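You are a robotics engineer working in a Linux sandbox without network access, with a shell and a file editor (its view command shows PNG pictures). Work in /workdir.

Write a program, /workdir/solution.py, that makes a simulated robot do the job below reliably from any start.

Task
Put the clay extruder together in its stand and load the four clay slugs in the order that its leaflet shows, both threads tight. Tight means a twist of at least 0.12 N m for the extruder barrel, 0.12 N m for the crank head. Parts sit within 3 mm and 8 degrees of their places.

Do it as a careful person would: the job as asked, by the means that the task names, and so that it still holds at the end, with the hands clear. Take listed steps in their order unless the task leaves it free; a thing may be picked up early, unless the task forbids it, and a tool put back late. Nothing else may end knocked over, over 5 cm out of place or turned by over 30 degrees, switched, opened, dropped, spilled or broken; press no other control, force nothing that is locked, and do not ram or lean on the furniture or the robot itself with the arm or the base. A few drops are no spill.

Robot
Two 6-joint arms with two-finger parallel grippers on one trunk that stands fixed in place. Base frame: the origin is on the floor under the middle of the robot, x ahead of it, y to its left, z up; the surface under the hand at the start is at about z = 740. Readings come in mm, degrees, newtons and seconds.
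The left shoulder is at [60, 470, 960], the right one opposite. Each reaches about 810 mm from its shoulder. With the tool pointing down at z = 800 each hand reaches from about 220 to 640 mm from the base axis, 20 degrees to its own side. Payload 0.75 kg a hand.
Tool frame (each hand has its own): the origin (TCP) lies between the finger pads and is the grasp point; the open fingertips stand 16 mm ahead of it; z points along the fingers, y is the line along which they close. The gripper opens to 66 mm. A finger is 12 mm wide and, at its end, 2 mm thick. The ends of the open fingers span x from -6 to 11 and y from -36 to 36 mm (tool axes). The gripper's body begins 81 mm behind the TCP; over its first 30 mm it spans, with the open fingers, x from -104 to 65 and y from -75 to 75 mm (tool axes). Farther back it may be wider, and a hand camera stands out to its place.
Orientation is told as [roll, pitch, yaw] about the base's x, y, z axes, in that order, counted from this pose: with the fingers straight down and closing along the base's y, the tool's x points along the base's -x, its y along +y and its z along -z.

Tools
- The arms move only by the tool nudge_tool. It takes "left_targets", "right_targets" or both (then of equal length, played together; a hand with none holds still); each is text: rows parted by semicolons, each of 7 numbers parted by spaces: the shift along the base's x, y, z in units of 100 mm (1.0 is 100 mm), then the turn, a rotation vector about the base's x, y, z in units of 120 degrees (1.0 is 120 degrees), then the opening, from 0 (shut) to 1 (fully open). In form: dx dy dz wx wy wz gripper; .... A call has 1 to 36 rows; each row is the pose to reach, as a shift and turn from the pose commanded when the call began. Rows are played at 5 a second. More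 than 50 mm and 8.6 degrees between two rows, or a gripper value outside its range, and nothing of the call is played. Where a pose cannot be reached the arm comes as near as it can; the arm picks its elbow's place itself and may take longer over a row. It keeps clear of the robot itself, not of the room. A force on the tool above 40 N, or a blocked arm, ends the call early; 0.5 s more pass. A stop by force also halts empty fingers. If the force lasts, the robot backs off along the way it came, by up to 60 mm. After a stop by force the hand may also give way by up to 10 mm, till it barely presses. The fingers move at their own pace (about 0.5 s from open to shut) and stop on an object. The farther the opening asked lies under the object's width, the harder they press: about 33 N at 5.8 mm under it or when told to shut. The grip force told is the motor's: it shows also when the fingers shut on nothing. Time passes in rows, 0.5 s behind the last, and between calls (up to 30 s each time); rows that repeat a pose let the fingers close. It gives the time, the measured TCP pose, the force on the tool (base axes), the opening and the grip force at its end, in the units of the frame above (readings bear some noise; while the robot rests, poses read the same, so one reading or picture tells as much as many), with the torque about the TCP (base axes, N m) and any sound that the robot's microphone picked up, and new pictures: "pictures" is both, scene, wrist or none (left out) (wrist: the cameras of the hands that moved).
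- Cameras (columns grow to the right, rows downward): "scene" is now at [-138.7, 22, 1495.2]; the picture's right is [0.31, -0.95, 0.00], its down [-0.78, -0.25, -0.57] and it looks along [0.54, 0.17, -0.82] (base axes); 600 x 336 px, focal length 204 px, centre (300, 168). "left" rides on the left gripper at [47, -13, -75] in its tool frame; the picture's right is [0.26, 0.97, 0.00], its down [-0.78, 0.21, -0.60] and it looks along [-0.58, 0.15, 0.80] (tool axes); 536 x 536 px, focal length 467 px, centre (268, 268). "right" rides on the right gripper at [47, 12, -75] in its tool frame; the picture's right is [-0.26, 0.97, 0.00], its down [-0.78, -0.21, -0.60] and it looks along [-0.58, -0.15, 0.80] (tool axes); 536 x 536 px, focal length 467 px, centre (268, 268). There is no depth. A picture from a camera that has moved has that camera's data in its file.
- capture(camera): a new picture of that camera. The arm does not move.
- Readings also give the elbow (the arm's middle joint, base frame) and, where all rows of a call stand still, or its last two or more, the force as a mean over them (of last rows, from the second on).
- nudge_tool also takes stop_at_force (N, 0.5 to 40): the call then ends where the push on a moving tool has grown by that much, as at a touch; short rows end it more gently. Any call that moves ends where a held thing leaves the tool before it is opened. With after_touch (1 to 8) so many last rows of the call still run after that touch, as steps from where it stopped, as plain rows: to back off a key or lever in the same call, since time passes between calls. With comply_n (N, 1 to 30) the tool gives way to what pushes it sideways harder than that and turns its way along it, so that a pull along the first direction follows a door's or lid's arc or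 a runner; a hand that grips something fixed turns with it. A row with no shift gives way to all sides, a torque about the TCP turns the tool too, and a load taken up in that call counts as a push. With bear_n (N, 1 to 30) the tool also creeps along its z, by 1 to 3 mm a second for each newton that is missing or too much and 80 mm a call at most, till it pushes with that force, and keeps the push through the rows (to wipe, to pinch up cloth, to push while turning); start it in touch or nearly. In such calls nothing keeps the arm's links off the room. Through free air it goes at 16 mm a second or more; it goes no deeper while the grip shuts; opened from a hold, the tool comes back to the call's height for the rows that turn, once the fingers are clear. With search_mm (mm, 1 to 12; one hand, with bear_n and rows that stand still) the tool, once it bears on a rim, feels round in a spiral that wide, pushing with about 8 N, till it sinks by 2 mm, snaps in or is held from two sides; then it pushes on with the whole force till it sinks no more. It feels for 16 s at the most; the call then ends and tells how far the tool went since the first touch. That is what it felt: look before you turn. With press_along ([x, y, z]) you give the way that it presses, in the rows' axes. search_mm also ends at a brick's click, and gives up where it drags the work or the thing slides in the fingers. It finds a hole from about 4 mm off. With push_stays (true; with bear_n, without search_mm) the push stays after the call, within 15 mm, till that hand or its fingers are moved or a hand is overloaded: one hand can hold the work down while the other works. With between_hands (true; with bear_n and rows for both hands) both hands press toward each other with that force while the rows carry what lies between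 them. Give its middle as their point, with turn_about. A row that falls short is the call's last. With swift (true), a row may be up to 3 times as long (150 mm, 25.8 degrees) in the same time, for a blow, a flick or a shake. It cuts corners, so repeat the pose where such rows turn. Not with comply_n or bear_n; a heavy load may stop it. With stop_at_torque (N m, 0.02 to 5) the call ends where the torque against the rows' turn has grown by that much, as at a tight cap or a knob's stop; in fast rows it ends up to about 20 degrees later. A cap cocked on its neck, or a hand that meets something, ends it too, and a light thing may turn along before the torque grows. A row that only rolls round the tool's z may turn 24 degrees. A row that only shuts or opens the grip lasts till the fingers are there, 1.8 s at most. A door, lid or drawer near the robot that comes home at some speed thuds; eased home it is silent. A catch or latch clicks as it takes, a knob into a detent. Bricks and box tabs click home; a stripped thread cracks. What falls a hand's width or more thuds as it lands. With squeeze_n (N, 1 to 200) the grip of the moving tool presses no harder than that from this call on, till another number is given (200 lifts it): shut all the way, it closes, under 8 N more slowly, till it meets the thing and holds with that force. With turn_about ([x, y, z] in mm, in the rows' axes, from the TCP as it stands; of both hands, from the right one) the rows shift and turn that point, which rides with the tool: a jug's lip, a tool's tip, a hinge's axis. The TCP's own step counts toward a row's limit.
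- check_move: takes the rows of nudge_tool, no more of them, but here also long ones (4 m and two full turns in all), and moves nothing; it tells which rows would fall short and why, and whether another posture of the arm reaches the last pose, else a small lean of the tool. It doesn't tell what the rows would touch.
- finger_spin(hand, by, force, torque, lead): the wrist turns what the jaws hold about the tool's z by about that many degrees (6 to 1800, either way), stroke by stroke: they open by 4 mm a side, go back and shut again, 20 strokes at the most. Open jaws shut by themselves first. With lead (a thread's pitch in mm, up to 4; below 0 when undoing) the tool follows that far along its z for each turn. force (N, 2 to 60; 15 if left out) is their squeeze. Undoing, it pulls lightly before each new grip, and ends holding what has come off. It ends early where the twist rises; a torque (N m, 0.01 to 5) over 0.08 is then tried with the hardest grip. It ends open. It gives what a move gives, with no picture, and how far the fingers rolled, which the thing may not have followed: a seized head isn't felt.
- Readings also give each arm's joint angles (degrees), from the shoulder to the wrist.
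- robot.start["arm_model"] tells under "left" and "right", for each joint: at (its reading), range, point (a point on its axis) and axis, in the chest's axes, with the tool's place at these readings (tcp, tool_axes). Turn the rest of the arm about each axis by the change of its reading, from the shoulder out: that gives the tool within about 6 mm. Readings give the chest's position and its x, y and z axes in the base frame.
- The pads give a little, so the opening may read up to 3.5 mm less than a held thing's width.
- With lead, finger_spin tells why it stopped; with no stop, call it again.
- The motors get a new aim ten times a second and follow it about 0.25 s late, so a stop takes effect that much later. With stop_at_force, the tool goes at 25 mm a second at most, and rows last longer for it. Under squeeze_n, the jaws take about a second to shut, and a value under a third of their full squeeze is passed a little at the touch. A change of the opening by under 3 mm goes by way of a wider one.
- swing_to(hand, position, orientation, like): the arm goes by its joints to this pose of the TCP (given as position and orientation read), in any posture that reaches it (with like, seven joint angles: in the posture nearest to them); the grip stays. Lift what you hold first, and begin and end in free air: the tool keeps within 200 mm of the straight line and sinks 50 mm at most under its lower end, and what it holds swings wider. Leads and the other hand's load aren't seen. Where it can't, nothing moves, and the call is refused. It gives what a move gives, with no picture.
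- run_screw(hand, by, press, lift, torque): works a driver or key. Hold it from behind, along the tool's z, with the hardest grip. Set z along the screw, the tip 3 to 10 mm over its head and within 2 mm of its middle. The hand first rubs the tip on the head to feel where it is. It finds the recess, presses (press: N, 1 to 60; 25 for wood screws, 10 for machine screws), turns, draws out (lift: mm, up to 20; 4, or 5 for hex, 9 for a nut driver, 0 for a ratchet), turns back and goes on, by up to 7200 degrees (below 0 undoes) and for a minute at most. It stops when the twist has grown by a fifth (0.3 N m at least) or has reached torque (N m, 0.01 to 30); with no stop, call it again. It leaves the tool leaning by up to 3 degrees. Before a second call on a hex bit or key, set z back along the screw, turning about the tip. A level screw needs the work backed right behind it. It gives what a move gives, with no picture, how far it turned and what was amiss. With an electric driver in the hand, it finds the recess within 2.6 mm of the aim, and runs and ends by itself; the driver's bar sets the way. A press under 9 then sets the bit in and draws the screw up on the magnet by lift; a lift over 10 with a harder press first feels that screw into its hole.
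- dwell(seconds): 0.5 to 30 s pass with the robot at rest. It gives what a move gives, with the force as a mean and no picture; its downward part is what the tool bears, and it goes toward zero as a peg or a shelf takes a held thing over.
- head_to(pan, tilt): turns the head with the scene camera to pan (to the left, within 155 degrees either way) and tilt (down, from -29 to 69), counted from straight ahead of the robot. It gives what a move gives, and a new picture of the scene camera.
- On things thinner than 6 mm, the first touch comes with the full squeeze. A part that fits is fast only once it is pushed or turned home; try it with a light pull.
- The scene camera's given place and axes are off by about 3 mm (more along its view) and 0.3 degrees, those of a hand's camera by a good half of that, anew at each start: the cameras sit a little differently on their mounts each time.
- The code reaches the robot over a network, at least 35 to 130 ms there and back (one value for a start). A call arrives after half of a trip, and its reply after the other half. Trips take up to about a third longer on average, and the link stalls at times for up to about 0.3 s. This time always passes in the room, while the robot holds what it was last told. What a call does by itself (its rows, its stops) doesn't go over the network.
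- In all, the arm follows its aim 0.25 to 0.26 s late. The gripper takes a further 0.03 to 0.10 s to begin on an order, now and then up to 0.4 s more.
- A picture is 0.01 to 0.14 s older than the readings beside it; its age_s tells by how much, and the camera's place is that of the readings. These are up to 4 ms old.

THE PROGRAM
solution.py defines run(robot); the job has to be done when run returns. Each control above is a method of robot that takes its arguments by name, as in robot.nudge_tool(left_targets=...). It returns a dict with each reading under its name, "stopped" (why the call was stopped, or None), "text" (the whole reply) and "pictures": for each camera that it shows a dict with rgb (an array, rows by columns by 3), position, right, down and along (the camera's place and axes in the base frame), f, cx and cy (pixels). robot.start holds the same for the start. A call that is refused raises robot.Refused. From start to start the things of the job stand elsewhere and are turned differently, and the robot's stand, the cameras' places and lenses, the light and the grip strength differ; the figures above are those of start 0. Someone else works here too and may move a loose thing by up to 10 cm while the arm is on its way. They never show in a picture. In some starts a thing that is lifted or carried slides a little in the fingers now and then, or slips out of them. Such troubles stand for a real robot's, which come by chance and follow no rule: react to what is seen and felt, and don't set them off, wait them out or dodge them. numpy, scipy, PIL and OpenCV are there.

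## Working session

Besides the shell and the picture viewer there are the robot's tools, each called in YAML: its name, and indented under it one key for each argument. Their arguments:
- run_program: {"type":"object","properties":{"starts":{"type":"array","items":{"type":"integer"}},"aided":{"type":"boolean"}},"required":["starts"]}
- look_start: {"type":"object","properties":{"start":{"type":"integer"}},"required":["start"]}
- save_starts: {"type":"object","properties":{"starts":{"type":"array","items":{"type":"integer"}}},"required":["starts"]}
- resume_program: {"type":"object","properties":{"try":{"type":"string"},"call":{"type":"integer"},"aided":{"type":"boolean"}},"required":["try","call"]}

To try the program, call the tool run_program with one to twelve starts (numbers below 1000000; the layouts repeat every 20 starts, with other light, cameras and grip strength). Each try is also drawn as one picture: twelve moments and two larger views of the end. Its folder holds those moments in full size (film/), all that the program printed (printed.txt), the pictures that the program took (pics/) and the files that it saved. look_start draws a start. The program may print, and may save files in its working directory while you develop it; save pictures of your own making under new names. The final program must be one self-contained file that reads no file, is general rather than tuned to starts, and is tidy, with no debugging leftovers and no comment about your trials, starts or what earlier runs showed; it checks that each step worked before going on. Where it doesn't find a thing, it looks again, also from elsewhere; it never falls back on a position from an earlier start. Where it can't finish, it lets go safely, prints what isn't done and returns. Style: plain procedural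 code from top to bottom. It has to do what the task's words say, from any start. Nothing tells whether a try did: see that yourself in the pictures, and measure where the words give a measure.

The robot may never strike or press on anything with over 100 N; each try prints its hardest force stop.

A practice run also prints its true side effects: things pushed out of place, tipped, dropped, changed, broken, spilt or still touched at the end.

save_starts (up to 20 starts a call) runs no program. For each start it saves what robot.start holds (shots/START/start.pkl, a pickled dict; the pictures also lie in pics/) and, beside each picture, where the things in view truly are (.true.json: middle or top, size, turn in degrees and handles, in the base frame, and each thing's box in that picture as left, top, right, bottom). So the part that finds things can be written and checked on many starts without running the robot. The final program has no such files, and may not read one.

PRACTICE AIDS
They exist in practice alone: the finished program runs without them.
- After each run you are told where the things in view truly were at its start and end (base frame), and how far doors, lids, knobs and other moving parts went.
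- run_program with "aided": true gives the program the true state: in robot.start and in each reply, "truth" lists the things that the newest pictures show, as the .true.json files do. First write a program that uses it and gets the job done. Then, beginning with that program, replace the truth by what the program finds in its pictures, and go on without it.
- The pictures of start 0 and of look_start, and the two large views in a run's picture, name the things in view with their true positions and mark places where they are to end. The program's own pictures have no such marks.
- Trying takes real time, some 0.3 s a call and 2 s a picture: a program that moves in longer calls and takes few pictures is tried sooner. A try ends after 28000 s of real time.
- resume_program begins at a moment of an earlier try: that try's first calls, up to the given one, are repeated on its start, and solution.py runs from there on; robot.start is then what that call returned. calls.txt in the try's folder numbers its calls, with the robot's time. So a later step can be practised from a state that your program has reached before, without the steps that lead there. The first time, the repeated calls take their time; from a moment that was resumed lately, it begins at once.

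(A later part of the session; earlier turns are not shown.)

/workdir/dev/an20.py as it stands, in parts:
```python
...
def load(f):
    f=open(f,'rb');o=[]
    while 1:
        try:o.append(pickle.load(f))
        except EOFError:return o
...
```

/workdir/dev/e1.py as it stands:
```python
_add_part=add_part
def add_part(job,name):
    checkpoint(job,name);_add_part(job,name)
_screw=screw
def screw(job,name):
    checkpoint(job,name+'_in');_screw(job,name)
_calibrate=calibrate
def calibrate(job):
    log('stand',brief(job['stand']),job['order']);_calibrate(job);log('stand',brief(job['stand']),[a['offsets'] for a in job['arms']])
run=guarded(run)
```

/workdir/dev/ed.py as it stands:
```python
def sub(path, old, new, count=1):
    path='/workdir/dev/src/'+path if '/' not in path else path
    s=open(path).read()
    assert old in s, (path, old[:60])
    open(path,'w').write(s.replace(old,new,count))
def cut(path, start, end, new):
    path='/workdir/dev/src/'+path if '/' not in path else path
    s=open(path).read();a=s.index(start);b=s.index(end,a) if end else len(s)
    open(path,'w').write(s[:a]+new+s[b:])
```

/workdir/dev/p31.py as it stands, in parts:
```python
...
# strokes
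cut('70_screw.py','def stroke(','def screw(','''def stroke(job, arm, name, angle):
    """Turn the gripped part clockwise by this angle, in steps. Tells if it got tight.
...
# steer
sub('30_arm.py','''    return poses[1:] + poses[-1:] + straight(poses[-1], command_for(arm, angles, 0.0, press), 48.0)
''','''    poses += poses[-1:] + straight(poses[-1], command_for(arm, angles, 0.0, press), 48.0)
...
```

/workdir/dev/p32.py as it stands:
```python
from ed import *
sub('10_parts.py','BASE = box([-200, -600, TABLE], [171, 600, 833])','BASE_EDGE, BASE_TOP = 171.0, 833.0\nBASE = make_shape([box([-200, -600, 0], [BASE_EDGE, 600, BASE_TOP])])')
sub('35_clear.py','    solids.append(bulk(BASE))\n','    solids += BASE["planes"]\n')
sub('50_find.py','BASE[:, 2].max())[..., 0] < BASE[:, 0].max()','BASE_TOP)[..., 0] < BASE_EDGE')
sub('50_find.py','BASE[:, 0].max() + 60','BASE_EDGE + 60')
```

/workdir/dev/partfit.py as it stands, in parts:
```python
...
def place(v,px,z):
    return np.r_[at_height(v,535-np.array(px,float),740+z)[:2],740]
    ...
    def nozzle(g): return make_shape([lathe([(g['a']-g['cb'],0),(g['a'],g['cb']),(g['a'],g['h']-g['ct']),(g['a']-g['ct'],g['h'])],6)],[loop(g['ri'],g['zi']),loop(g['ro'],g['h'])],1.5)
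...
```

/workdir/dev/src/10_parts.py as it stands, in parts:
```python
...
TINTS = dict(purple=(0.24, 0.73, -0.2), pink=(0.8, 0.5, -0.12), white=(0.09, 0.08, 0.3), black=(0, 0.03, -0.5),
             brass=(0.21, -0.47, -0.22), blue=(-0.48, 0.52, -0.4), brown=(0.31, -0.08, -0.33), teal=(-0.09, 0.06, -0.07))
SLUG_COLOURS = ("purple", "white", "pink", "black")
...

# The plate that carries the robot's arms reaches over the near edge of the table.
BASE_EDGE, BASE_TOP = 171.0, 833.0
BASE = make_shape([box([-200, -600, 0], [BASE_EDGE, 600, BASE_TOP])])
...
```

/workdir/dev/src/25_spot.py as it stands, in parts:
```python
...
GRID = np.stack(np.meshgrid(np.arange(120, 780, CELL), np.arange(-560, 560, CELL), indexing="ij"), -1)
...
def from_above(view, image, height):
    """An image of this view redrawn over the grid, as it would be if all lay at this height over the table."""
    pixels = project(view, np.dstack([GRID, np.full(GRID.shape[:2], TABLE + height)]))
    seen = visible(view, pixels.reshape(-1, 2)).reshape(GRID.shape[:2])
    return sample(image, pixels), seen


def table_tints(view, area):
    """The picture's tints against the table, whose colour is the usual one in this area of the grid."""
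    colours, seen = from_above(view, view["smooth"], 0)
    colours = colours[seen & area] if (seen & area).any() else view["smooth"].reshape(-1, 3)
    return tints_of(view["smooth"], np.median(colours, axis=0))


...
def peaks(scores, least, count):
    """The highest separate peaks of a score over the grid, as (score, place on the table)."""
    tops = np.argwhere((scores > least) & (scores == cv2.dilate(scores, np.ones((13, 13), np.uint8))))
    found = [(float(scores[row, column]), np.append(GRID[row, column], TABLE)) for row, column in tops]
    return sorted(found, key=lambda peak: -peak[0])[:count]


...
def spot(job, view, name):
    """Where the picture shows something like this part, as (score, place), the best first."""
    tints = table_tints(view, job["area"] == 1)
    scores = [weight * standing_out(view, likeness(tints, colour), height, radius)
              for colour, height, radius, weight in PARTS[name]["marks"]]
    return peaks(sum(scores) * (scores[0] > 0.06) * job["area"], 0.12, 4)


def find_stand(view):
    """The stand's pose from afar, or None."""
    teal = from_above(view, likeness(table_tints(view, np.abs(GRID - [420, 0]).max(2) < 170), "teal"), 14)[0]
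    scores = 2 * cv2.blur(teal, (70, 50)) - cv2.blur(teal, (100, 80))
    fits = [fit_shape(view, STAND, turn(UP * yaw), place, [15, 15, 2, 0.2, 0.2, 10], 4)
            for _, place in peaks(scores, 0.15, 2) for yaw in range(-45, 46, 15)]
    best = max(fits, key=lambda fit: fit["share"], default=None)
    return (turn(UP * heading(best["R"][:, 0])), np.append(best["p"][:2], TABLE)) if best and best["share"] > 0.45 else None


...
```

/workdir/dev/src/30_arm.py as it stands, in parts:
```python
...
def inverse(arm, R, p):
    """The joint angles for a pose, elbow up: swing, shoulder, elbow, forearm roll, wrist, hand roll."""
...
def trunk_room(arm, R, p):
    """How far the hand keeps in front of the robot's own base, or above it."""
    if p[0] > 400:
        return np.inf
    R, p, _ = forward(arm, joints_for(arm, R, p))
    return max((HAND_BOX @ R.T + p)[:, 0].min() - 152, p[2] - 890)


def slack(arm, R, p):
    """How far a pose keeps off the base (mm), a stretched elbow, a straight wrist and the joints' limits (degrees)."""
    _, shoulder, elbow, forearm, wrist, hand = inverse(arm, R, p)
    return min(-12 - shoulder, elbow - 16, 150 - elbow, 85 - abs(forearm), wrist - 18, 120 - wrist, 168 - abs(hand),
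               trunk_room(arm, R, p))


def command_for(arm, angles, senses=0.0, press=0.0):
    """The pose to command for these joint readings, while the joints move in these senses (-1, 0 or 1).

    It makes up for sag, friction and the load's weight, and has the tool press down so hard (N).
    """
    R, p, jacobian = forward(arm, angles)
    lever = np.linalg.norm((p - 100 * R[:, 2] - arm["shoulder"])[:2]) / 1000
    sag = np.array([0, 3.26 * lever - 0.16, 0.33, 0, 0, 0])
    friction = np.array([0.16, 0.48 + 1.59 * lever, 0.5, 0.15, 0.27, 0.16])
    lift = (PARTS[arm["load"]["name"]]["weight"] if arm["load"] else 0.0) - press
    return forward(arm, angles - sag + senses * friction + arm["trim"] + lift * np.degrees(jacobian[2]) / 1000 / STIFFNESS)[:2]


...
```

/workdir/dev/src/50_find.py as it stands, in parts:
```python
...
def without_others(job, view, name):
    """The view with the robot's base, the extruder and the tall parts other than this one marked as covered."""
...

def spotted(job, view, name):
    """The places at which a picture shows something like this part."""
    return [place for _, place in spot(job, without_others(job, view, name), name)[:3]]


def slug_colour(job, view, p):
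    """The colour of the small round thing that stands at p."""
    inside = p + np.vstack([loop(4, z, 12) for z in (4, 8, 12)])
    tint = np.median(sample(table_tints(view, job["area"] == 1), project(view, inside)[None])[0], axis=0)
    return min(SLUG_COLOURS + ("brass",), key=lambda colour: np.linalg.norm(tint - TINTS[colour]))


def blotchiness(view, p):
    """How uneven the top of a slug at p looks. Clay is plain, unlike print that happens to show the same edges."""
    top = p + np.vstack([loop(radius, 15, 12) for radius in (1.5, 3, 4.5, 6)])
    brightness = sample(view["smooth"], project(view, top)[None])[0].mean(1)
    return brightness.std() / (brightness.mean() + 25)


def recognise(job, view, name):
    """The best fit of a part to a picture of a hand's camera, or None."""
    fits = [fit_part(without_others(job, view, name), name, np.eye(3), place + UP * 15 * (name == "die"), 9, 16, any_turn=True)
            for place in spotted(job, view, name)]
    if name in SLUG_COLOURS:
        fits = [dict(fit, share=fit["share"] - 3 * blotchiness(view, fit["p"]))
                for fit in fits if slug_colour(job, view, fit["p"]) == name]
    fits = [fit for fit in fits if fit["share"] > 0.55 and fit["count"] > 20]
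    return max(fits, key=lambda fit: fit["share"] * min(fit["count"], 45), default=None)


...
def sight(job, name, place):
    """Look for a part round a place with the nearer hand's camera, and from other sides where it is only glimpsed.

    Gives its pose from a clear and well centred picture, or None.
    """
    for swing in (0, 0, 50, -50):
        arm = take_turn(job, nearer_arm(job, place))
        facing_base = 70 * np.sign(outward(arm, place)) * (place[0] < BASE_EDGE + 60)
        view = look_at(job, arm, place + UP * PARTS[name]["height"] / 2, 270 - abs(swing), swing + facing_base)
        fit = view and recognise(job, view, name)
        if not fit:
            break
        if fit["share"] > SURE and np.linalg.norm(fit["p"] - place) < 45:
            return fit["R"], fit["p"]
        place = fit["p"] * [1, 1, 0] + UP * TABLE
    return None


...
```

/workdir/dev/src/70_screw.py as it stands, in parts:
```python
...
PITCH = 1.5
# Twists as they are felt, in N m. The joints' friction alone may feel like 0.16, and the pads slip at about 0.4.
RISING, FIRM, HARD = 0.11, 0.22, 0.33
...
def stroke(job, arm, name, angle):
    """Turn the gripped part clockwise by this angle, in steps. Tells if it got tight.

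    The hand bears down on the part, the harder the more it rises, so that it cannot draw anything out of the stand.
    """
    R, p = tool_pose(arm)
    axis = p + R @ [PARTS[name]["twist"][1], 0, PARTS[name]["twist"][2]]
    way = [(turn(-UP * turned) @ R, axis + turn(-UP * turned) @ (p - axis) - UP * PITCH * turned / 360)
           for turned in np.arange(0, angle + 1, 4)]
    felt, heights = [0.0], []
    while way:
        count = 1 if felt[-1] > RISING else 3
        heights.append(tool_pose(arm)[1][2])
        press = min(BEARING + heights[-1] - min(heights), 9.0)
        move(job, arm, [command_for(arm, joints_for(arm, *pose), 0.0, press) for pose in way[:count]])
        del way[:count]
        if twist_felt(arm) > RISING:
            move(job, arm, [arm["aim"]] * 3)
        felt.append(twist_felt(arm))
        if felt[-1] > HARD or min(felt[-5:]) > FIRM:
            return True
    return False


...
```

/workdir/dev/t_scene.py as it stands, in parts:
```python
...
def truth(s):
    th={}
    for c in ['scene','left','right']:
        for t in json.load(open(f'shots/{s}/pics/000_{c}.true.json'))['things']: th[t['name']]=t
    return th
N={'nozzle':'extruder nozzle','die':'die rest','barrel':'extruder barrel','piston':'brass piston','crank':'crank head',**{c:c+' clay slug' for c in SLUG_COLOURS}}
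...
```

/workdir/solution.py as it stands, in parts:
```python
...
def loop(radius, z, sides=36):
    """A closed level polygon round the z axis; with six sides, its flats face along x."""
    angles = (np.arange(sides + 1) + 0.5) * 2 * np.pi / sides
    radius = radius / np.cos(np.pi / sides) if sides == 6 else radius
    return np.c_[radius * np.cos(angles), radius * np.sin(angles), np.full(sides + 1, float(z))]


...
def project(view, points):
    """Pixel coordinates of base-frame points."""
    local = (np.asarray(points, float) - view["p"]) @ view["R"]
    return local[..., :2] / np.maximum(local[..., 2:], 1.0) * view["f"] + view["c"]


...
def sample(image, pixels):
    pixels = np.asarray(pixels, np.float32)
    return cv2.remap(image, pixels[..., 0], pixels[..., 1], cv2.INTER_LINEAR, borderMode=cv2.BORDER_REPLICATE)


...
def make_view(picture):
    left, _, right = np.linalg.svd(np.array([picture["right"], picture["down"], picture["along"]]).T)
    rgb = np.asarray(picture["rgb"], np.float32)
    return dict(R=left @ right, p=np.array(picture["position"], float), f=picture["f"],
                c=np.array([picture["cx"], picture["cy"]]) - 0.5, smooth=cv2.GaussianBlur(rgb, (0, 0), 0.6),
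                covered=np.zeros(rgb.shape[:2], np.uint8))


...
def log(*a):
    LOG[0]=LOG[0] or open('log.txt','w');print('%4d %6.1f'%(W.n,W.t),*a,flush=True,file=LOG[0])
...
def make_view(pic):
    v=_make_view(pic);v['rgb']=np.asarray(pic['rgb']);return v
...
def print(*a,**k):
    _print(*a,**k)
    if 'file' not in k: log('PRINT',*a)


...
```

View /workdir/view/tmp.png

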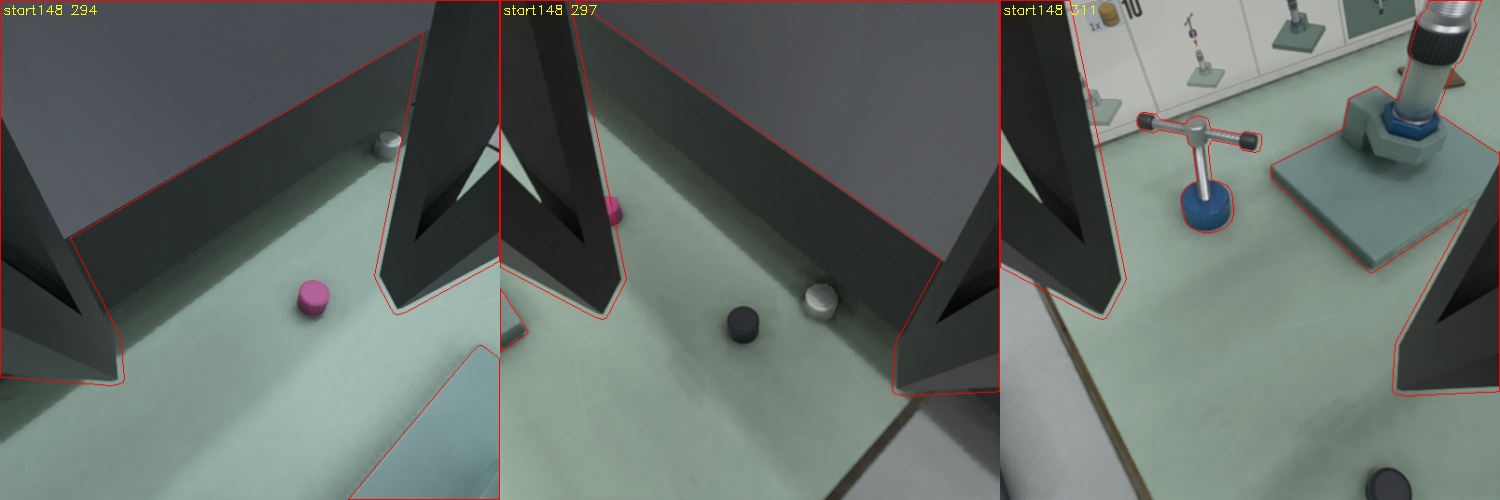

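```bash
cd /workdir/dev; cat > p33.py <<'E'
from ed import *
cut('70_screw.py','# Twists as they','BEARING','''# Twists as they are felt, in N m. The joints' friction alone may feel like 0.11, and a weak grip slips at 0.24.
# On its seat, a thread's twist grows by about 0.04 with each step of a stroke.
RISING, FIRM, HARD = 0.11, 0.16, 0.3
''')
sub('70_screw.py','''        if felt[-1] > HARD or min(felt[-5:]) > FIRM:''','''        if felt[-1] > HARD or sum(twist > FIRM for twist in felt[-7:]) == 5:''')
cut('30_arm.py','def slack(','def command_for','''def slack(arm, R, p):
    """How far a pose keeps off the base and full stretch (mm), a straight wrist and the joints' limits (degrees)."""
    _, shoulder, elbow, forearm, wrist, hand = inverse(arm, R, p)
    spare = arm["lengths"][:2].sum() - np.linalg.norm(p - arm["lengths"][2] * R[:, 2] - arm["shoulder"])
    return min(-12 - shoulder, spare / 2 - 3, 150 - elbow, 85 - abs(forearm), wrist - 18, 120 - wrist, 168 - abs(hand),
               trunk_room(arm, R, p))


''')
sub('10_parts.py','brass=(0.21, -0.47, -0.22), blue=(-0.48, 0.52, -0.4), brown=(0.31, -0.08, -0.33), teal=(-0.09, 0.06, -0.07))',
 'brass=(0.21, -0.47, -0.22), blue=(-0.48, 0.52, -0.4), brown=(0.31, -0.08, -0.33), teal=(-0.09, 0.06, -0.07),\n             grey=(0.09, 0.08, -0.15))')
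sub('10_parts.py','''# The plate that carries the robot's arms reaches over the near edge of the table.
BASE_EDGE, BASE_TOP = 171.0, 833.0''','''# The block that carries the robot's arms stands at the near edge of the table, and shades a strip of it.
BASE_EDGE, BASE_TOP, SHADE_EDGE = 171.0, 833.0, 220.0''')
sub('25_spot.py','def find_stand(','''def spot_in_shade(job, view):
    """Where something in the base's shade is lighter than all else that lies so far from the base."""
    values, seen = from_above(view, np.log(view["smooth"].mean(2) + 8), 12)
    usual = np.ma.median(np.ma.array(values, mask=~seen), axis=1).filled(0)
    strip = (GRID[..., 0] > BASE_EDGE) & (GRID[..., 0] < SHADE_EDGE)
    return peaks(cv2.blur((values - usual[:, None]) * seen, (7, 7)) * strip * job["area"], 0.15, 2)


def find_stand(''')
cut('50_find.py','def spotted','def blotchiness','''def spotted(job, view, name):
    """The places at which a picture shows something like this part."""
    view = without_others(job, view, name)
    return [place for _, place in spot(job, view, name)[:3] + (spot_in_shade(job, view) if name == "white" else [])]


def slug_colour(job, view, p):
    """The colour of the small round thing that stands at p. White looks grey in the shade."""
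    inside = p + np.vstack([loop(4, z, 12) for z in (4, 8, 12)])
    tint = np.median(sample(table_tints(view, job["area"] == 1), project(view, inside)[None])[0], axis=0)
    colour = min(SLUG_COLOURS + ("brass", "grey"), key=lambda colour: np.linalg.norm(tint - TINTS[colour]))
    return "white" if colour == "grey" and p[0] < SHADE_EDGE else colour


''')
sub('50_find.py','''3 * blotchiness(view, fit["p"]))''','''3 * blotchiness(view, fit["p"]) * (fit["p"][0] > SHADE_EDGE))''')
sub('50_find.py','(place[0] < BASE_EDGE + 60)','(place[0] < SHADE_EDGE)')
E
python3 p33.py; cd ..; python3 dev/build.py; cat > dev/an35.py <<'E'
import sys,glob,pickle,cv2;sys.path.insert(0,'/workdir')
from solution import *
np.set_printoptions(precision=2,suppress=True,linewidth=200)
for run,ck,ns in (('026_start148','white',(294,297,300,303,306)),):
    job=pickle.load(open(glob.glob('runs/%s/ck/*_%s.pkl'%(run,ck))[0],'rb'))
    for n in ns:
        v=pickle.load(open(sorted(glob.glob('runs/%s/views/%04d_*'%(run,n)))[0],'rb'));v['smooth']=cv2.GaussianBlur(v['rgb'].astype(np.float32),(0,0),0.6)
        print(n,spot_in_shade(job,v))
        for name in('white','black','pink'):
            f=recognise(job,v,name)
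            if f:
                inside = f['p'] + np.vstack([loop(4, z, 12) for z in (4, 8, 12)])
                print('  ',name,f['p'],f['share'],f['count'],np.median(sample(table_tints(v, job["area"] == 1), project(v, inside)[None])[0], axis=0))
# all black / white tints so far
rows=pickle.load(open('dev/an32.pkl','rb'))
for c in ('black','white'): print(c,[r[6].round(2).tolist() for r in rows if r[0]==c and r[3]>0.8 and r[5]<0.04])
E
python3 dev/an35.py; timeout 500 python3 dev/t_plan.py 3 6 18 4 7
```

```text
1446 lines
294 [(0.5602049231529236, array([180., 164., 740.]))]
   white [176.59 165.86 738.18] 0.88235295 34 [ 0.09  0.05 -0.15]
   pink [233.94  12.54 740.76] 0.9679276 53 [ 0.9   0.59 -0.  ]
297 [(0.49992120265960693, array([180., 162., 740.]))]
   white [179.16 162.69 742.09] 0.8703704 54 [0.1  0.07 0.1 ]
   black [222.44 142.06 739.13] 0.9441678 56 [ 0.11  0.17 -0.36]
300 []
303 [(0.38002869486808777, array([182., 160., 740.])), (0.20932893455028534, array([172., -12., 740.]))]
   white [180.88 161.83 740.65] 0.9302326 43 [ 0.06  0.02 -0.1 ]
306 []
black [[0.10999999940395355, 0.18000000715255737, -0.41999998688697815], [0.09000000357627869, 0.17000000178813934, -0.38999998569488525], [0.10999999940395355, 0.1899999976158142, -0.4000000059604645], [0.11999999731779099, 0.18000000715255737, -0.3799999952316284], [0.10000000149011612, 0.1899999976158142, -0.3799999952316284], [0.10999999940395355, 0.1899999976158142, -0.41999998688697815]]
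white [[0.10999999940395355, 0.09000000357627869, 0.20000000298023224], [0.10000000149011612, 0.09000000357627869, 0.20000000298023224], [0.10999999940395355, 0.09000000357627869, 0.18000000715255737], [0.10999999940395355, 0.10000000149011612, 0.20000000298023224], [0.10000000149011612, 0.09000000357627869, 0.17000000178813934], [0.11999999731779099, 0.10000000149011612, 0.17000000178813934], [0.10000000149011612, 0.09000000357627869, 0.18000000715255737], [0.10000000149011612, 0.09000000357627869, 0.18000000715255737], [0.10000000149011612, 0.09000000357627869, 0.18000000715255737], [0.10000000149011612, 0.09000000357627869, 0.18000000715255737], [0.10000000149011612, 0.09000000357627869, 0.18000000715255737], [0.10000000149011612, 0.09000000357627869, 0.18000000715255737]]
3  noz:r36/2! die:r12/10 bar:r12/9 whi:l44/2! pis:l20/4 cra:l24/9 4s
6  noz:r24/9 die:r24/10 bar:l8/9 pur:l12/10 whi:l12/10 pin:r28/10 bla:l12/9 pis:r28/10 cra:l12/9 6s
18  noz:r24/9 die:r40/6 bar:r24/9 pur:l16/10 whi:l12/10 bla:l12/10 pis:r28/9 cra:l12/10 6s
4  noz:l0/10 bar:l0/10 pur:l0/10 whi:l0/9 pin:l20/5 bla:l0/10 pis:r28/9 cra:l0/9 3s
7  noz:l0/10 die:l12/10 bar:r40/10 pur:l0/4! whi:l0/10 pin:l12/10 bla:l0/9 pis:l-4/10 cra:l0/10 5s
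```

```bash
cd /workdir; sed -n 12,60p dev/t_scene.py; python3 dev/t_scene.py 2>&1 | cut -c1-260 | tail -30
```

```text
  P+=[(0,pickle.load(open('runs/006_start0/log.pkl','rb'))[1][93]['r']['pictures']['scene']),(11,pickle.load(open('runs/005_start11/log.pkl','rb'))[1][70]['r']['pictures']['scene'])]
  if len(sys.argv)>1: P=[(s,pickle.load(open(f'shots/{s}/start.pkl','rb'))['pictures']['scene']) for s in range(20)]
  for s,pic in P:
    t=time.time();v=make_view(pic);th=truth(s);st=find_stand(v)
    if st is None: print(s,'no stand');continue
    lf=find_leaflet(v,st[1])
    print(s,'stand',(st[1]-th['extruder stand']['centre'])[:2],round(heading(st[0][:,0]),1),'leaflet',lf and ((lf[1]-st[1]).round(),round(heading(lf[0][:,0]),1),read_order(v,lf)),'%.1fs'%(time.time()-t))
    if lf is None or len(sys.argv)>1: continue
    job=dict(area=work_area(st,lf));cover(v,STAND,*st,0) if 0 else 0;out=''
    for n in ('barrel','crank'):
        c=spot(job,v,n);out+=' '+n+':'
        for sc,p in c[:3]:
            d={k:np.linalg.norm(p[:2]-x['centre'][:2]) for k,x in th.items() if k!='die disc'};k=min(d,key=d.get)
            out+=' %.2f%s'%(sc,'(%d)'%d[k] if k==N[n] and d[k]<20 else '[%s]'%k.split()[-1] if d[k]<45 else '?')
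    cl=clutter(job,v);print('  ',out,len(cl),[(c[:2]-st[1][:2],c[3:5]) for c in cl if c[3]>0],'%.1fs'%(time.time()-t))
2 stand [7.54 1.  ] 0.1 leaflet (array([158., -74.,   3.]), np.float64(1.7), ['purple', 'white', 'pink', 'black']) 0.6s
Traceback (most recent call last):
  File "/workdir/dev/t_scene.py", line 26, in <module>
    cl=clutter(job,v);print('  ',out,len(cl),[(c[:2]-st[1][:2],c[3:5]) for c in cl if c[3]>0],'%.1fs'%(time.time()-t))
                                                                                      ~^^^
IndexError: tuple index out of range
```

```bash
cd /workdir; cat > dev/t_spot.py <<'E'
# rank of the true place among the head's spots, over all runs' first survey pictures
import sys,glob,pickle,json,cv2,re;sys.path.insert(0,'/workdir');sys.path.insert(0,'/workdir/dev')
from t_scene import *
import solution
if len(sys.argv)>1: TINTS['black']=eval(sys.argv[1])
for d in sorted(glob.glob('runs/02[126]_*')):
    s=int(d.split('start')[1]);th=truth(s%20)
    cks=sorted(glob.glob(d+'/ck/*nozzle.pkl'))
    f=sorted(glob.glob(d+'/pics/*_scene.png'))[1][:-4]
    j=json.load(open(f+'.json'));j=j.get('camera',j);j['rgb']=cv2.imread(f+'.png')[...,::-1];v=make_view(j)
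    job=pickle.load(open(cks[0],'rb'));out=''
    for n in ('black','barrel','white'):
        if N[n] not in th: continue
        c=spot(job,without_others(job,v,n),n);out+=' '+n+':'
        out+=' '.join('%.2f%s'%(sc,'*' if np.linalg.norm(p[:2]-th[N[n]]['centre'][:2])<25 else '') for sc,p in c[:3])
    print(s,out)
E
python3 dev/t_spot.py > /tmp/a.txt; python3 dev/t_spot.py "(0.08,0.14,-0.43)" > /tmp/b.txt; paste -d'\n' /tmp/a.txt /tmp/b.txt
```

```text
100  black:0.52* 0.38 0.32 barrel:0.51* 0.27 0.27 white:0.73* 0.38 0.31
100  black:0.52 0.28* 0.25 barrel:0.45* 0.42 0.34* white:0.73* 0.38 0.31
105  black:0.57* 0.47 0.41 barrel:0.66* 0.55* 0.27 white:0.70* 0.32 0.30
105  black:0.58 0.41 0.41 barrel:0.67* 0.55* 0.36 white:0.70* 0.32 0.30
111  barrel:0.70* 0.48 0.42
111  barrel:0.59* 0.50 0.44
116  black:0.56* 0.45 0.35 barrel:0.59* 0.42 0.41
116  black:0.36 0.36 0.29 barrel:0.58 0.48 0.43
121  black:0.61* 0.39 0.33 barrel:0.59* 0.48 0.32 white:0.70* 0.40 0.33
121  black:0.57 0.49 0.37* barrel:0.55* 0.49 0.40 white:0.70* 0.40 0.33
126  black:0.65* 0.59 0.37 barrel:0.67* 0.51 0.50 white:0.69* 0.33 0.32
126  black:0.57* 0.57 0.48 barrel:0.60 0.59* 0.54 white:0.69* 0.33 0.32
127  black:0.66* 0.51 0.46 barrel:0.68* 0.52* 0.51 white:0.81* 0.28 0.25
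127  black:0.53 0.33 0.33* barrel:0.57* 0.55* 0.50 white:0.81* 0.28 0.25
128  black:0.55* 0.48 0.41 barrel:0.63* 0.47 0.43*
128  black:0.62 0.58* 0.53 barrel:0.60* 0.51 0.50*
132  barrel:0.48* 0.39 0.37
132  barrel:0.46 0.40* 0.40
137  black:0.54 0.44* 0.32 barrel:0.58 0.57* 0.48 white:0.78* 0.46 0.40
137  black:0.50 0.30 0.26 barrel:0.56 0.52 0.44* white:0.78* 0.46 0.40
144  black:0.72* 0.44 0.43 barrel:0.66* 0.41* 0.38 white:0.69* 0.33 0.32
144  black:0.70 0.52* 0.38 barrel:0.56* 0.56* 0.42 white:0.69* 0.33 0.32
148  black:0.59* 0.47 0.46 barrel:0.62* 0.50 0.47*
148  black:0.68 0.66* 0.46 barrel:0.58* 0.53 0.51*
149  barrel:0.54* 0.50 0.38 white:0.79* 0.41 0.37
149  barrel:0.60 0.46* 0.40 white:0.79* 0.41 0.37
150  black:0.61* 0.54 0.42 barrel:0.53* 0.50 0.46
150  black:0.58 0.53* 0.36 barrel:0.54 0.50 0.46*
152  barrel:0.57* 0.37 0.37
152  barrel:0.45* 0.44 0.38
157  black:0.54* 0.52 0.28 barrel:0.55 0.51 0.51* white:0.80* 0.37 0.31
157  black:0.44 0.40* 0.29 barrel:0.51 0.48 0.45 white:0.80* 0.37 0.31
```

```bash
cd /workdir/dev; cat > p34.py <<'E'
from ed import *
sub('10_parts.py','teal=(-0.09, 0.06, -0.07),\n             grey=(0.09, 0.08, -0.15))','teal=(-0.09, 0.06, -0.07))')
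sub('50_find.py','''    colour = min(SLUG_COLOURS + ("brass", "grey"), key=lambda colour: np.linalg.norm(tint - TINTS[colour]))
    return "white" if colour == "grey" and p[0] < SHADE_EDGE else colour''','''    colour = min(SLUG_COLOURS + ("brass",), key=lambda colour: np.linalg.norm(tint - TINTS[colour]))
    return "white" if colour == "black" and tint[2] > -0.28 and p[0] < SHADE_EDGE else colour''')
E
python3 p34.py; cd ..; python3 dev/build.py; python3 dev/an35.py | head -12; python3 dev/build.py dev/dbg.py dev/e1.py
```

```text
1445 lines
294 [(0.5602049231529236, array([180., 164., 740.]))]
   white [176.59 165.86 738.18] 0.88235295 34 [ 0.09  0.05 -0.15]
   pink [233.94  12.54 740.76] 0.9679276 53 [ 0.9   0.59 -0.  ]
297 [(0.49992120265960693, array([180., 162., 740.]))]
   white [179.16 162.69 742.09] 0.8703704 54 [0.1  0.07 0.1 ]
   black [222.44 142.06 739.13] 0.9441678 56 [ 0.11  0.17 -0.36]
300 []
303 [(0.38002869486808777, array([182., 160., 740.])), (0.20932893455028534, array([172., -12., 740.]))]
   white [180.88 161.83 740.65] 0.9302326 43 [ 0.06  0.02 -0.1 ]
   black [224.78 141.06 738.79] 0.94129014 43 [ 0.06  0.15 -0.31]
306 []
black [[0.10999999940395355, 0.18000000715255737, -0.41999998688697815], [0.09000000357627869, 0.17000000178813934, -0.38999998569488525], [0.10999999940395355, 0.1899999976158142, -0.4000000059604645], [0.11999999731779099, 0.18000000715255737, -0.3799999952316284], [0.10000000149011612, 0.1899999976158142, -0.3799999952316284], [0.10999999940395355, 0.1899999976158142, -0.41999998688697815]]
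1592 lines
```

run_program:
  starts: [148,149,150,143,158,155]

```text
start 148: the program ran to its end; ended at 1405 s after 655 calls; force stops 0; side effects: none; picture: runs/027_start148/film.png
truly, at the start (base frame, mm): extruder nozzle middle [449.0, -240.0, 749.0], turned 160.0 degrees; die disc middle [448.0, -144.0, 757.0], turned -111.0 degrees; purple clay slug middle [374.0, -124.0, 747.0], turned -153.0 degrees; pink clay slug middle [238.0, 15.0, 747.0], turned -72.0 degrees; black clay slug middle [226.0, 144.0, 747.0], turned 120.0 degrees; brass piston middle [318.0, -143.0, 748.0], turned -168.0 degrees; extruder barrel middle [318.0, 116.0, 783.0], turned -175.0 degrees; crank head middle [425.0, 119.0, 779.0], turned 128.0 degrees; extruder stand middle [375.0, -15.0, 765.0], turned -90.0 degrees; die rest middle [448.0, -144.0, 747.0], turned -111.0 degrees; oval teal stone middle [315.0, -335.0, 745.0], turned -90.0 degrees; round yellow stone middle [380.0, -335.0, 745.0], turned -105.0 degrees; small daisy stone middle [280.0, -382.0, 745.0], turned -70.0 degrees; purple teardrop stone middle [348.0, -384.0, 745.0], turned -115.0 degrees; square pink stone middle [415.0, -382.0, 745.0], turned -80.0 degrees; label middle [343.0, 323.0, 802.0], turned -90.0 degrees
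truly, at the end (base frame, mm): extruder nozzle middle [375.0, -15.0, 791.0], turned 147.0 degrees; extruder barrel middle [375.0, -15.0, 833.0], turned 150.0 degrees; crank head middle [375.0, -15.0, 904.0], turned 32.0 degrees; label middle [343.0, 323.0, 802.0], turned -90.0 degrees; brass necklace middle [344.0, -540.0, 753.0], turned -90.0 degrees; pink mailer right outer wall middle [293.0, 475.0, 741.0], turned to -0.0 degrees (shut 90.0, open 0.0); pink mailer right back ear middle [371.0, 484.0, 741.0], turned to 0.0 degrees (shut 90.0, open 0.0); pink mailer right wall top middle [293.0, 444.0, 741.0], turned to -0.0 degrees (shut 90.0, open 0.0); setting pad middle [345.0, -540.0, 745.0], turned -90.0 degrees; pink mailer right inner wall middle [293.0, 413.0, 741.0], turned to -0.0 degrees (shut 90.0, open 0.0); purple teardrop stone middle [348.0, -384.0, 745.0], turned -115.0 degrees; small daisy stone middle [280.0, -382.0, 745.0], turned -70.0 degrees; label stand middle [345.0, 323.0, 771.0], turned -90.0 degrees; square pink stone middle [415.0, -382.0, 745.0], turned -80.0 degrees; pink mailer right front ear middle [215.0, 484.0, 741.0], turned to -0.0 degrees (shut 90.0, open 0.0); pink mailer middle [293.0, 585.0, 741.0], turned -90.0 degrees
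truly, parts that move: pink mailer right outer wall turns from 90 (shut) to 0 (open) degrees: -0 at the start, -0 to -0 on the way, -0 at the end; pink mailer right back ear turns from 90 (shut) to 0 (open) degrees: 0 at the start, 0 to 0 on the way, 0 at the end; pink mailer right wall top turns from 90 (shut) to 0 (open) degrees: -0 at the start, -0 to -0 on the way, -0 at the end; pink mailer right inner wall turns from 90 (shut) to 0 (open) degrees: -0 at the start, -0 to -0 on the way, -0 at the end; pink mailer right front ear turns from 90 (shut) to 0 (open) degrees: -0 at the start, -0 to -0 on the way, -0 at the end; pink mailer right lid wing turns from 90 (shut) to 0 (open) degrees: 0 at the start, 0 to 0 on the way, 0 at the end; pink mailer lid turns from 90 (shut) to 0 (open) degrees: -0 at the start, -0 to -0 on the way, -0 at the end; pink mailer back wall turns from 90 (shut) to 0 (open) degrees: -0 at the start, -0 to -0 on the way, -0 at the end
white: the left arm was stopped: out of reach
white: the white is no longer where it was
The extruder is put together and loaded, and both threads are tight.

start 149: the program ran to its end; ended at 1222 s after 607 calls; force stops 0; side effects: none; picture: runs/027_start149/film.png
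truly, at the start (base frame, mm): extruder nozzle middle [538.0, 118.0, 749.0], turned 51.0 degrees; die disc middle [540.0, -14.0, 757.0], turned -74.0 degrees; purple clay slug middle [371.0, 263.0, 747.0], turned -173.0 degrees; black clay slug middle [556.0, 222.0, 747.0], turned 158.0 degrees; brass piston middle [336.0, 30.0, 748.0], turned 30.0 degrees; extruder barrel middle [341.0, -25.0, 783.0], turned 152.0 degrees; crank head middle [421.0, 242.0, 779.0], turned -178.0 degrees; label middle [393.0, 423.0, 802.0], turned -90.0 degrees; extruder stand middle [425.0, 85.0, 765.0], turned -90.0 degrees; label stand middle [395.0, 423.0, 771.0], turned -90.0 degrees; pink mailer right inner wall middle [343.0, 513.0, 741.0], turned to -0.0 degrees (shut 90.0, open 0.0); die rest middle [540.0, -14.0, 747.0], turned -74.0 degrees; pink mailer right wall top middle [343.0, 544.0, 741.0], turned to -0.0 degrees (shut 90.0, open 0.0); pink mailer right outer wall middle [343.0, 575.0, 741.0], turned to -0.0 degrees (shut 90.0, open 0.0); round yellow stone middle [430.0, -235.0, 745.0], turned -105.0 degrees; pink mailer right front ear middle [265.0, 584.0, 741.0], turned to -0.0 degrees (shut 90.0, open 0.0)
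truly, at the end (base frame, mm): extruder nozzle middle [425.0, 85.0, 791.0], turned 29.0 degrees; extruder barrel middle [425.0, 85.0, 833.0], turned 165.0 degrees; crank head middle [425.0, 85.0, 904.0], turned -135.0 degrees; label middle [393.0, 423.0, 802.0], turned -90.0 degrees; label stand middle [395.0, 423.0, 771.0], turned -90.0 degrees; brass necklace middle [394.0, -440.0, 753.0], turned -90.0 degrees; pink mailer right inner wall middle [343.0, 513.0, 741.0], turned to -0.0 degrees (shut 90.0, open 0.0); setting pad middle [395.0, -440.0, 745.0], turned -90.0 degrees; pink mailer right outer wall middle [343.0, 575.0, 741.0], turned to -0.0 degrees (shut 90.0, open 0.0); pink mailer right front ear middle [265.0, 584.0, 741.0], turned to -0.0 degrees (shut 90.0, open 0.0); pink mailer right back ear middle [421.0, 584.0, 741.0], turned to 0.0 degrees (shut 90.0, open 0.0); small daisy stone middle [330.0, -282.0, 745.0], turned -70.0 degrees; pink mailer right lid wing middle [503.0, 591.0, 741.0], turned to 0.0 degrees (shut 90.0, open 0.0); pink mailer middle [343.0, 685.0, 741.0], turned -90.0 degrees; pink mailer front wall middle [264.0, 685.0, 741.0], turned to 0.0 degrees (shut 90.0, open 0.0); pink mailer back wall middle [423.0, 685.0, 741.0], turned to -0.0 degrees (shut 90.0, open 0.0)
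truly, parts that move: pink mailer right inner wall turns from 90 (shut) to 0 (open) degrees: -0 at the start, -0 to -0 on the way, -0 at the end; pink mailer right wall top turns from 90 (shut) to 0 (open) degrees: -0 at the start, -0 to -0 on the way, -0 at the end; pink mailer right outer wall turns from 90 (shut) to 0 (open) degrees: -0 at the start, -0 to -0 on the way, -0 at the end; pink mailer right front ear turns from 90 (shut) to 0 (open) degrees: -0 at the start, -0 to -0 on the way, -0 at the end; pink mailer right back ear turns from 90 (shut) to 0 (open) degrees: 0 at the start, 0 to 0 on the way, 0 at the end; pink mailer right lid wing turns from 90 (shut) to 0 (open) degrees: 0 at the start, 0 to 0 on the way, 0 at the end; pink mailer front wall turns from 90 (shut) to 0 (open) degrees: 0 at the start, 0 to 0 on the way, 0 at the end; pink mailer back wall turns from 90 (shut) to 0 (open) degrees: -0 at the start, -0 to -0 on the way, -0 at the end
crank: the crank is not in the fingers as it should be
The extruder is put together and loaded, and both threads are tight.

start 150: the program ran to its end; ended at 1357 s after 650 calls; force stops 0; side effects: none; picture: runs/027_start150/film.png
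truly, at the start (base frame, mm): extruder nozzle middle [531.0, 7.0, 749.0], turned 32.0 degrees; die disc middle [350.0, -107.0, 757.0], turned -104.0 degrees; purple clay slug middle [299.0, 141.0, 747.0], turned 99.0 degrees; pink clay slug middle [368.0, 300.0, 747.0], turned -1.0 degrees; black clay slug middle [332.0, 82.0, 747.0], turned 91.0 degrees; brass piston middle [360.0, -188.0, 748.0], turned 23.0 degrees; extruder barrel middle [449.0, 207.0, 783.0], turned -9.0 degrees; crank head middle [523.0, 206.0, 779.0], turned 106.0 degrees; die rest middle [350.0, -107.0, 747.0], turned -104.0 degrees; label middle [393.0, 423.0, 802.0], turned -90.0 degrees; extruder stand middle [425.0, 85.0, 765.0], turned -90.0 degrees; oval teal stone middle [365.0, -235.0, 745.0], turned -90.0 degrees; label stand middle [395.0, 423.0, 771.0], turned -90.0 degrees; round yellow stone middle [430.0, -235.0, 745.0], turned -105.0 degrees; small daisy stone middle [330.0, -282.0, 745.0], turned -70.0 degrees; purple teardrop stone middle [398.0, -284.0, 745.0], turned -115.0 degrees
truly, at the end (base frame, mm): extruder nozzle middle [425.0, 85.0, 791.0], turned 27.0 degrees; extruder barrel middle [425.0, 85.0, 833.0], turned -34.0 degrees; crank head middle [425.0, 85.0, 904.0], turned 40.0 degrees; label middle [393.0, 423.0, 802.0], turned -90.0 degrees; label stand middle [395.0, 423.0, 771.0], turned -90.0 degrees; brass necklace middle [394.0, -440.0, 753.0], turned -90.0 degrees; setting pad middle [395.0, -440.0, 745.0], turned -90.0 degrees; pink mailer right inner wall middle [343.0, 513.0, 741.0], turned to -0.0 degrees (shut 90.0, open 0.0); pink mailer right wall top middle [343.0, 544.0, 741.0], turned to -0.0 degrees (shut 90.0, open 0.0); pink mailer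 right outer wall middle [343.0, 575.0, 741.0], turned to -0.0 degrees (shut 90.0, open 0.0); pink mailer right front ear middle [265.0, 584.0, 741.0], turned to -0.0 degrees (shut 90.0, open 0.0); pink mailer right back ear middle [421.0, 584.0, 741.0], turned to 0.0 degrees (shut 90.0, open 0.0); small daisy stone middle [330.0, -282.0, 745.0], turned -70.0 degrees; purple teardrop stone middle [398.0, -284.0, 745.0], turned -115.0 degrees; pink mailer right lid wing middle [503.0, 591.0, 741.0], turned to 0.0 degrees (shut 90.0, open 0.0); pink mailer middle [343.0, 685.0, 741.0], turned -90.0 degrees
truly, parts that move: pink mailer right inner wall turns from 90 (shut) to 0 (open) degrees: -0 at the start, -0 to -0 on the way, -0 at the end; pink mailer right wall top turns from 90 (shut) to 0 (open) degrees: -0 at the start, -0 to -0 on the way, -0 at the end; pink mailer right outer wall turns from 90 (shut) to 0 (open) degrees: -0 at the start, -0 to -0 on the way, -0 at the end; pink mailer right front ear turns from 90 (shut) to 0 (open) degrees: -0 at the start, -0 to -0 on the way, -0 at the end; pink mailer right back ear turns from 90 (shut) to 0 (open) degrees: 0 at the start, 0 to 0 on the way, 0 at the end; pink mailer front wall turns from 90 (shut) to 0 (open) degrees: 0 at the start, 0 to 0 on the way, 0 at the end; pink mailer right lid wing turns from 90 (shut) to 0 (open) degrees: 0 at the start, 0 to 0 on the way, 0 at the end
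barrel: the barrel is hard to turn before it is down
pink: the pink is no longer where it was
The extruder is put together and loaded, and both threads are tight.

start 143: the program ran to its end; ended at 1677 s after 746 calls; force stops 0; side effects: none; picture: runs/027_start143/film.png
truly, at the start (base frame, mm): extruder nozzle middle [605.0, -53.0, 749.0], turned 104.0 degrees; die disc middle [402.0, -212.0, 757.0], turned -95.0 degrees; purple clay slug middle [344.0, 182.0, 747.0], turned -49.0 degrees; white clay slug middle [615.0, 21.0, 747.0], turned -88.0 degrees; pink clay slug middle [287.0, -99.0, 747.0], turned 75.0 degrees; black clay slug middle [330.0, 55.0, 747.0], turned 102.0 degrees; extruder barrel middle [384.0, 6.0, 783.0], turned -38.0 degrees; crank head middle [456.0, 142.0, 779.0], turned 147.0 degrees; label middle [443.0, 323.0, 802.0], turned -90.0 degrees; label stand middle [445.0, 323.0, 771.0], turned -90.0 degrees; pink mailer right inner wall middle [393.0, 413.0, 741.0], turned to -0.0 degrees (shut 90.0, open 0.0); pink mailer right wall top middle [393.0, 444.0, 741.0], turned to -0.0 degrees (shut 90.0, open 0.0); pink mailer right outer wall middle [393.0, 475.0, 741.0], turned to -0.0 degrees (shut 90.0, open 0.0); pink mailer right back ear middle [471.0, 484.0, 741.0], turned to 0.0 degrees (shut 90.0, open 0.0); die rest middle [402.0, -212.0, 747.0], turned -95.0 degrees; pink mailer right front ear middle [315.0, 484.0, 741.0], turned to -0.0 degrees (shut 90.0, open 0.0)
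truly, at the end (base frame, mm): extruder nozzle middle [475.0, -15.0, 791.0], turned 88.0 degrees; brass piston middle [474.0, -16.0, 858.0], turned 87.0 degrees; extruder barrel middle [475.0, -15.0, 833.0], turned 21.0 degrees; crank head middle [475.0, -15.0, 904.0], turned -142.0 degrees; pink mailer right front ear middle [315.0, 484.0, 741.0], turned to -0.0 degrees (shut 90.0, open 0.0); label middle [443.0, 323.0, 802.0], turned -90.0 degrees; pink mailer right outer wall middle [393.0, 475.0, 741.0], turned to -0.0 degrees (shut 90.0, open 0.0); pink mailer right wall top middle [393.0, 444.0, 741.0], turned to -0.0 degrees (shut 90.0, open 0.0); pink mailer right inner wall middle [393.0, 413.0, 741.0], turned to -0.0 degrees (shut 90.0, open 0.0); small daisy stone middle [380.0, -382.0, 745.0], turned -70.0 degrees; brass necklace middle [444.0, -540.0, 753.0], turned -90.0 degrees; setting pad middle [445.0, -540.0, 745.0], turned -90.0 degrees; pink mailer front wall middle [314.0, 585.0, 741.0], turned to 0.0 degrees (shut 90.0, open 0.0); pink mailer middle [393.0, 585.0, 741.0], turned -90.0 degrees; purple teardrop stone middle [448.0, -384.0, 745.0], turned -115.0 degrees; pink mailer right back ear middle [471.0, 484.0, 741.0], turned to 0.0 degrees (shut 90.0, open 0.0)
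truly, parts that move: pink mailer right inner wall turns from 90 (shut) to 0 (open) degrees: -0 at the start, -0 to -0 on the way, -0 at the end; pink mailer right wall top turns from 90 (shut) to 0 (open) degrees: -0 at the start, -0 to -0 on the way, -0 at the end; pink mailer right outer wall turns from 90 (shut) to 0 (open) degrees: -0 at the start, -0 to -0 on the way, -0 at the end; pink mailer right back ear turns from 90 (shut) to 0 (open) degrees: 0 at the start, 0 to 0 on the way, 0 at the end; pink mailer right front ear turns from 90 (shut) to 0 (open) degrees: -0 at the start, -0 to -0 on the way, -0 at the end; pink mailer front wall turns from 90 (shut) to 0 (open) degrees: 0 at the start, 0 to 0 on the way, 0 at the end; pink mailer back wall turns from 90 (shut) to 0 (open) degrees: -0 at the start, -0 to -0 on the way, -0 at the end
black: the black is no longer where it was
The extruder is put together and loaded, and both threads are tight.

start 158: the program ran to its end; ended at 1935 s after 717 calls; force stops 0; side effects: none; picture: runs/027_start158/film.png
truly, at the start (base frame, mm): extruder nozzle middle [549.0, -183.0, 749.0], turned -124.0 degrees; die disc middle [606.0, -36.0, 757.0], turned -101.0 degrees; purple clay slug middle [370.0, -64.0, 747.0], turned 85.0 degrees; white clay slug middle [408.0, 191.0, 747.0], turned 56.0 degrees; pink clay slug middle [322.0, 3.0, 747.0], turned 174.0 degrees; black clay slug middle [499.0, 194.0, 747.0], turned -72.0 degrees; brass piston middle [361.0, -126.0, 748.0], turned -28.0 degrees; extruder barrel middle [395.0, -236.0, 783.0], turned 67.0 degrees; crank head middle [555.0, 225.0, 779.0], turned 19.0 degrees; oval teal stone middle [415.0, -285.0, 745.0],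 turned -90.0 degrees; extruder stand middle [475.0, 35.0, 765.0], turned -90.0 degrees; small daisy stone middle [380.0, -332.0, 745.0], turned -70.0 degrees; round yellow stone middle [480.0, -285.0, 745.0], turned -105.0 degrees; die rest middle [606.0, -36.0, 747.0], turned -101.0 degrees; label middle [443.0, 373.0, 802.0], turned -90.0 degrees; label stand middle [445.0, 373.0, 771.0], turned -90.0 degrees
truly, at the end (base frame, mm): extruder barrel middle [475.0, 35.0, 833.0], turned 140.0 degrees; crank head middle [472.0, 189.0, 753.0], turned 65.0 degrees; label middle [443.0, 373.0, 802.0], turned -90.0 degrees; brass necklace middle [444.0, -490.0, 753.0], turned -90.0 degrees; pink mailer right inner wall middle [393.0, 463.0, 741.0], turned to -0.0 degrees (shut 90.0, open 0.0); pink mailer right front ear middle [315.0, 534.0, 741.0], turned to -0.0 degrees (shut 90.0, open 0.0); pink mailer right outer wall middle [393.0, 525.0, 741.0], turned to -0.0 degrees (shut 90.0, open 0.0); setting pad middle [445.0, -490.0, 745.0], turned -90.0 degrees; label stand middle [445.0, 373.0, 771.0], turned -90.0 degrees; small daisy stone middle [380.0, -332.0, 745.0], turned -70.0 degrees; pink mailer right back ear middle [471.0, 534.0, 741.0], turned to 0.0 degrees (shut 90.0, open 0.0); pink mailer front wall middle [314.0, 635.0, 741.0], turned to 0.0 degrees (shut 90.0, open 0.0); purple teardrop stone middle [448.0, -334.0, 745.0], turned -115.0 degrees; pink mailer middle [393.0, 635.0, 741.0], turned -90.0 degrees; pink mailer back wall middle [473.0, 635.0, 741.0], turned to -0.0 degrees (shut 90.0, open 0.0); pink mailer right lid wing middle [553.0, 541.0, 741.0], turned to 0.0 degrees (shut 90.0, open 0.0)
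truly, parts that move: pink mailer right inner wall turns from 90 (shut) to 0 (open) degrees: -0 at the start, -0 to -0 on the way, -0 at the end; pink mailer right front ear turns from 90 (shut) to 0 (open) degrees: -0 at the start, -0 to -0 on the way, -0 at the end; pink mailer right outer wall turns from 90 (shut) to 0 (open) degrees: -0 at the start, -0 to -0 on the way, -0 at the end; pink mailer right back ear turns from 90 (shut) to 0 (open) degrees: 0 at the start, 0 to 0 on the way, 0 at the end; pink mailer front wall turns from 90 (shut) to 0 (open) degrees: 0 at the start, 0 to 0 on the way, 0 at the end; pink mailer back wall turns from 90 (shut) to 0 (open) degrees: -0 at the start, -0 to -0 on the way, -0 at the end; pink mailer right wall top turns from 90 (shut) to 0 (open) degrees: -0 at the start, -0 to -0 on the way, -0 at the end; pink mailer right lid wing turns from 90 (shut) to 0 (open) degrees: 0 at the start, 0 to 0 on the way, 0 at the end
crank: the crank doesn't show in the stand
crank: the crank was not found
crank: the crank was not found
crank: the crank was not found
crank: the crank was not found
crank: the crank was not found
Stopped, because the crank could not be put in its place. Not done: crank.

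start 155: the program ran to its end; ended at 1310 s after 608 calls; force stops 0; side effects: none; picture: runs/027_start155/film.png
truly, at the start (base frame, mm): extruder nozzle middle [273.0, 90.0, 749.0], turned 95.0 degrees; die disc middle [425.0, -325.0, 757.0], turned -115.0 degrees; purple clay slug middle [519.0, -133.0, 747.0], turned 172.0 degrees; white clay slug middle [447.0, -5.0, 747.0], turned 166.0 degrees; pink clay slug middle [286.0, -127.0, 747.0], turned 155.0 degrees; black clay slug middle [548.0, -34.0, 747.0], turned -89.0 degrees; brass piston middle [369.0, 78.0, 748.0], turned 47.0 degrees; extruder barrel middle [552.0, -388.0, 783.0], turned -164.0 degrees; crank head middle [439.0, 62.0, 779.0], turned -17.0 degrees; label middle [393.0, 223.0, 802.0], turned -90.0 degrees; label stand middle [395.0, 223.0, 771.0], turned -90.0 degrees; extruder stand middle [425.0, -115.0, 765.0], turned -90.0 degrees; pink mailer right inner wall middle [343.0, 313.0, 741.0], turned to -0.0 degrees (shut 90.0, open 0.0); pink mailer right wall top middle [343.0, 344.0, 741.0], turned to -0.0 degrees (shut 90.0, open 0.0); die rest middle [425.0, -325.0, 747.0], turned -115.0 degrees; pink mailer right outer wall middle [343.0, 375.0, 741.0], turned to -0.0 degrees (shut 90.0, open 0.0)
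truly, at the end (base frame, mm): extruder nozzle middle [425.0, -115.0, 791.0], turned 87.0 degrees; extruder barrel middle [425.0, -115.0, 833.0], turned -145.0 degrees; crank head middle [425.0, -115.0, 904.0], turned -51.0 degrees; small daisy stone middle [330.0, -482.0, 745.0], turned -70.0 degrees; oval teal stone middle [365.0, -435.0, 745.0], turned -90.0 degrees; pink mailer middle [343.0, 485.0, 741.0], turned -90.0 degrees; purple teardrop stone middle [398.0, -484.0, 745.0], turned -115.0 degrees; pink mailer front wall middle [264.0, 485.0, 741.0], turned to 0.0 degrees (shut 90.0, open 0.0); pink mailer back wall middle [423.0, 485.0, 741.0], turned to -0.0 degrees (shut 90.0, open 0.0); round yellow stone middle [430.0, -435.0, 745.0], turned -105.0 degrees; pink mailer right outer wall middle [343.0, 375.0, 741.0], turned to -0.0 degrees (shut 90.0, open 0.0); pink mailer right front ear middle [265.0, 384.0, 741.0], turned to -0.0 degrees (shut 90.0, open 0.0); pink mailer left outer wall middle [343.0, 595.0, 741.0], turned to -0.0 degrees (shut 90.0, open 0.0); pink mailer right back ear middle [421.0, 384.0, 741.0], turned to 0.0 degrees (shut 90.0, open 0.0); square pink stone middle [465.0, -482.0, 745.0], turned -80.0 degrees; pink mailer right wall top middle [343.0, 344.0, 741.0], turned to -0.0 degrees (shut 90.0, open 0.0)
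truly, parts that move: pink mailer right inner wall turns from 90 (shut) to 0 (open) degrees: -0 at the start, -0 to -0 on the way, -0 at the end; pink mailer right wall top turns from 90 (shut) to 0 (open) degrees: -0 at the start, -0 to -0 on the way, -0 at the end; pink mailer right outer wall turns from 90 (shut) to 0 (open) degrees: -0 at the start, -0 to -0 on the way, -0 at the end; pink mailer front wall turns from 90 (shut) to 0 (open) degrees: 0 at the start, 0 to 0 on the way, 0 at the end; pink mailer back wall turns from 90 (shut) to 0 (open) degrees: -0 at the start, -0 to -0 on the way, -0 at the end; pink mailer right front ear turns from 90 (shut) to 0 (open) degrees: -0 at the start, -0 to -0 on the way, -0 at the end; pink mailer right back ear turns from 90 (shut) to 0 (open) degrees: 0 at the start, 0 to 0 on the way, 0 at the end; pink mailer left outer wall turns from 90 (shut) to 0 (open) degrees: -0 at the start, -0 to -0 on the way, -0 at the end
nozzle: the nozzle is no longer where it was
The extruder is put together and loaded, and both threads are tight.
```

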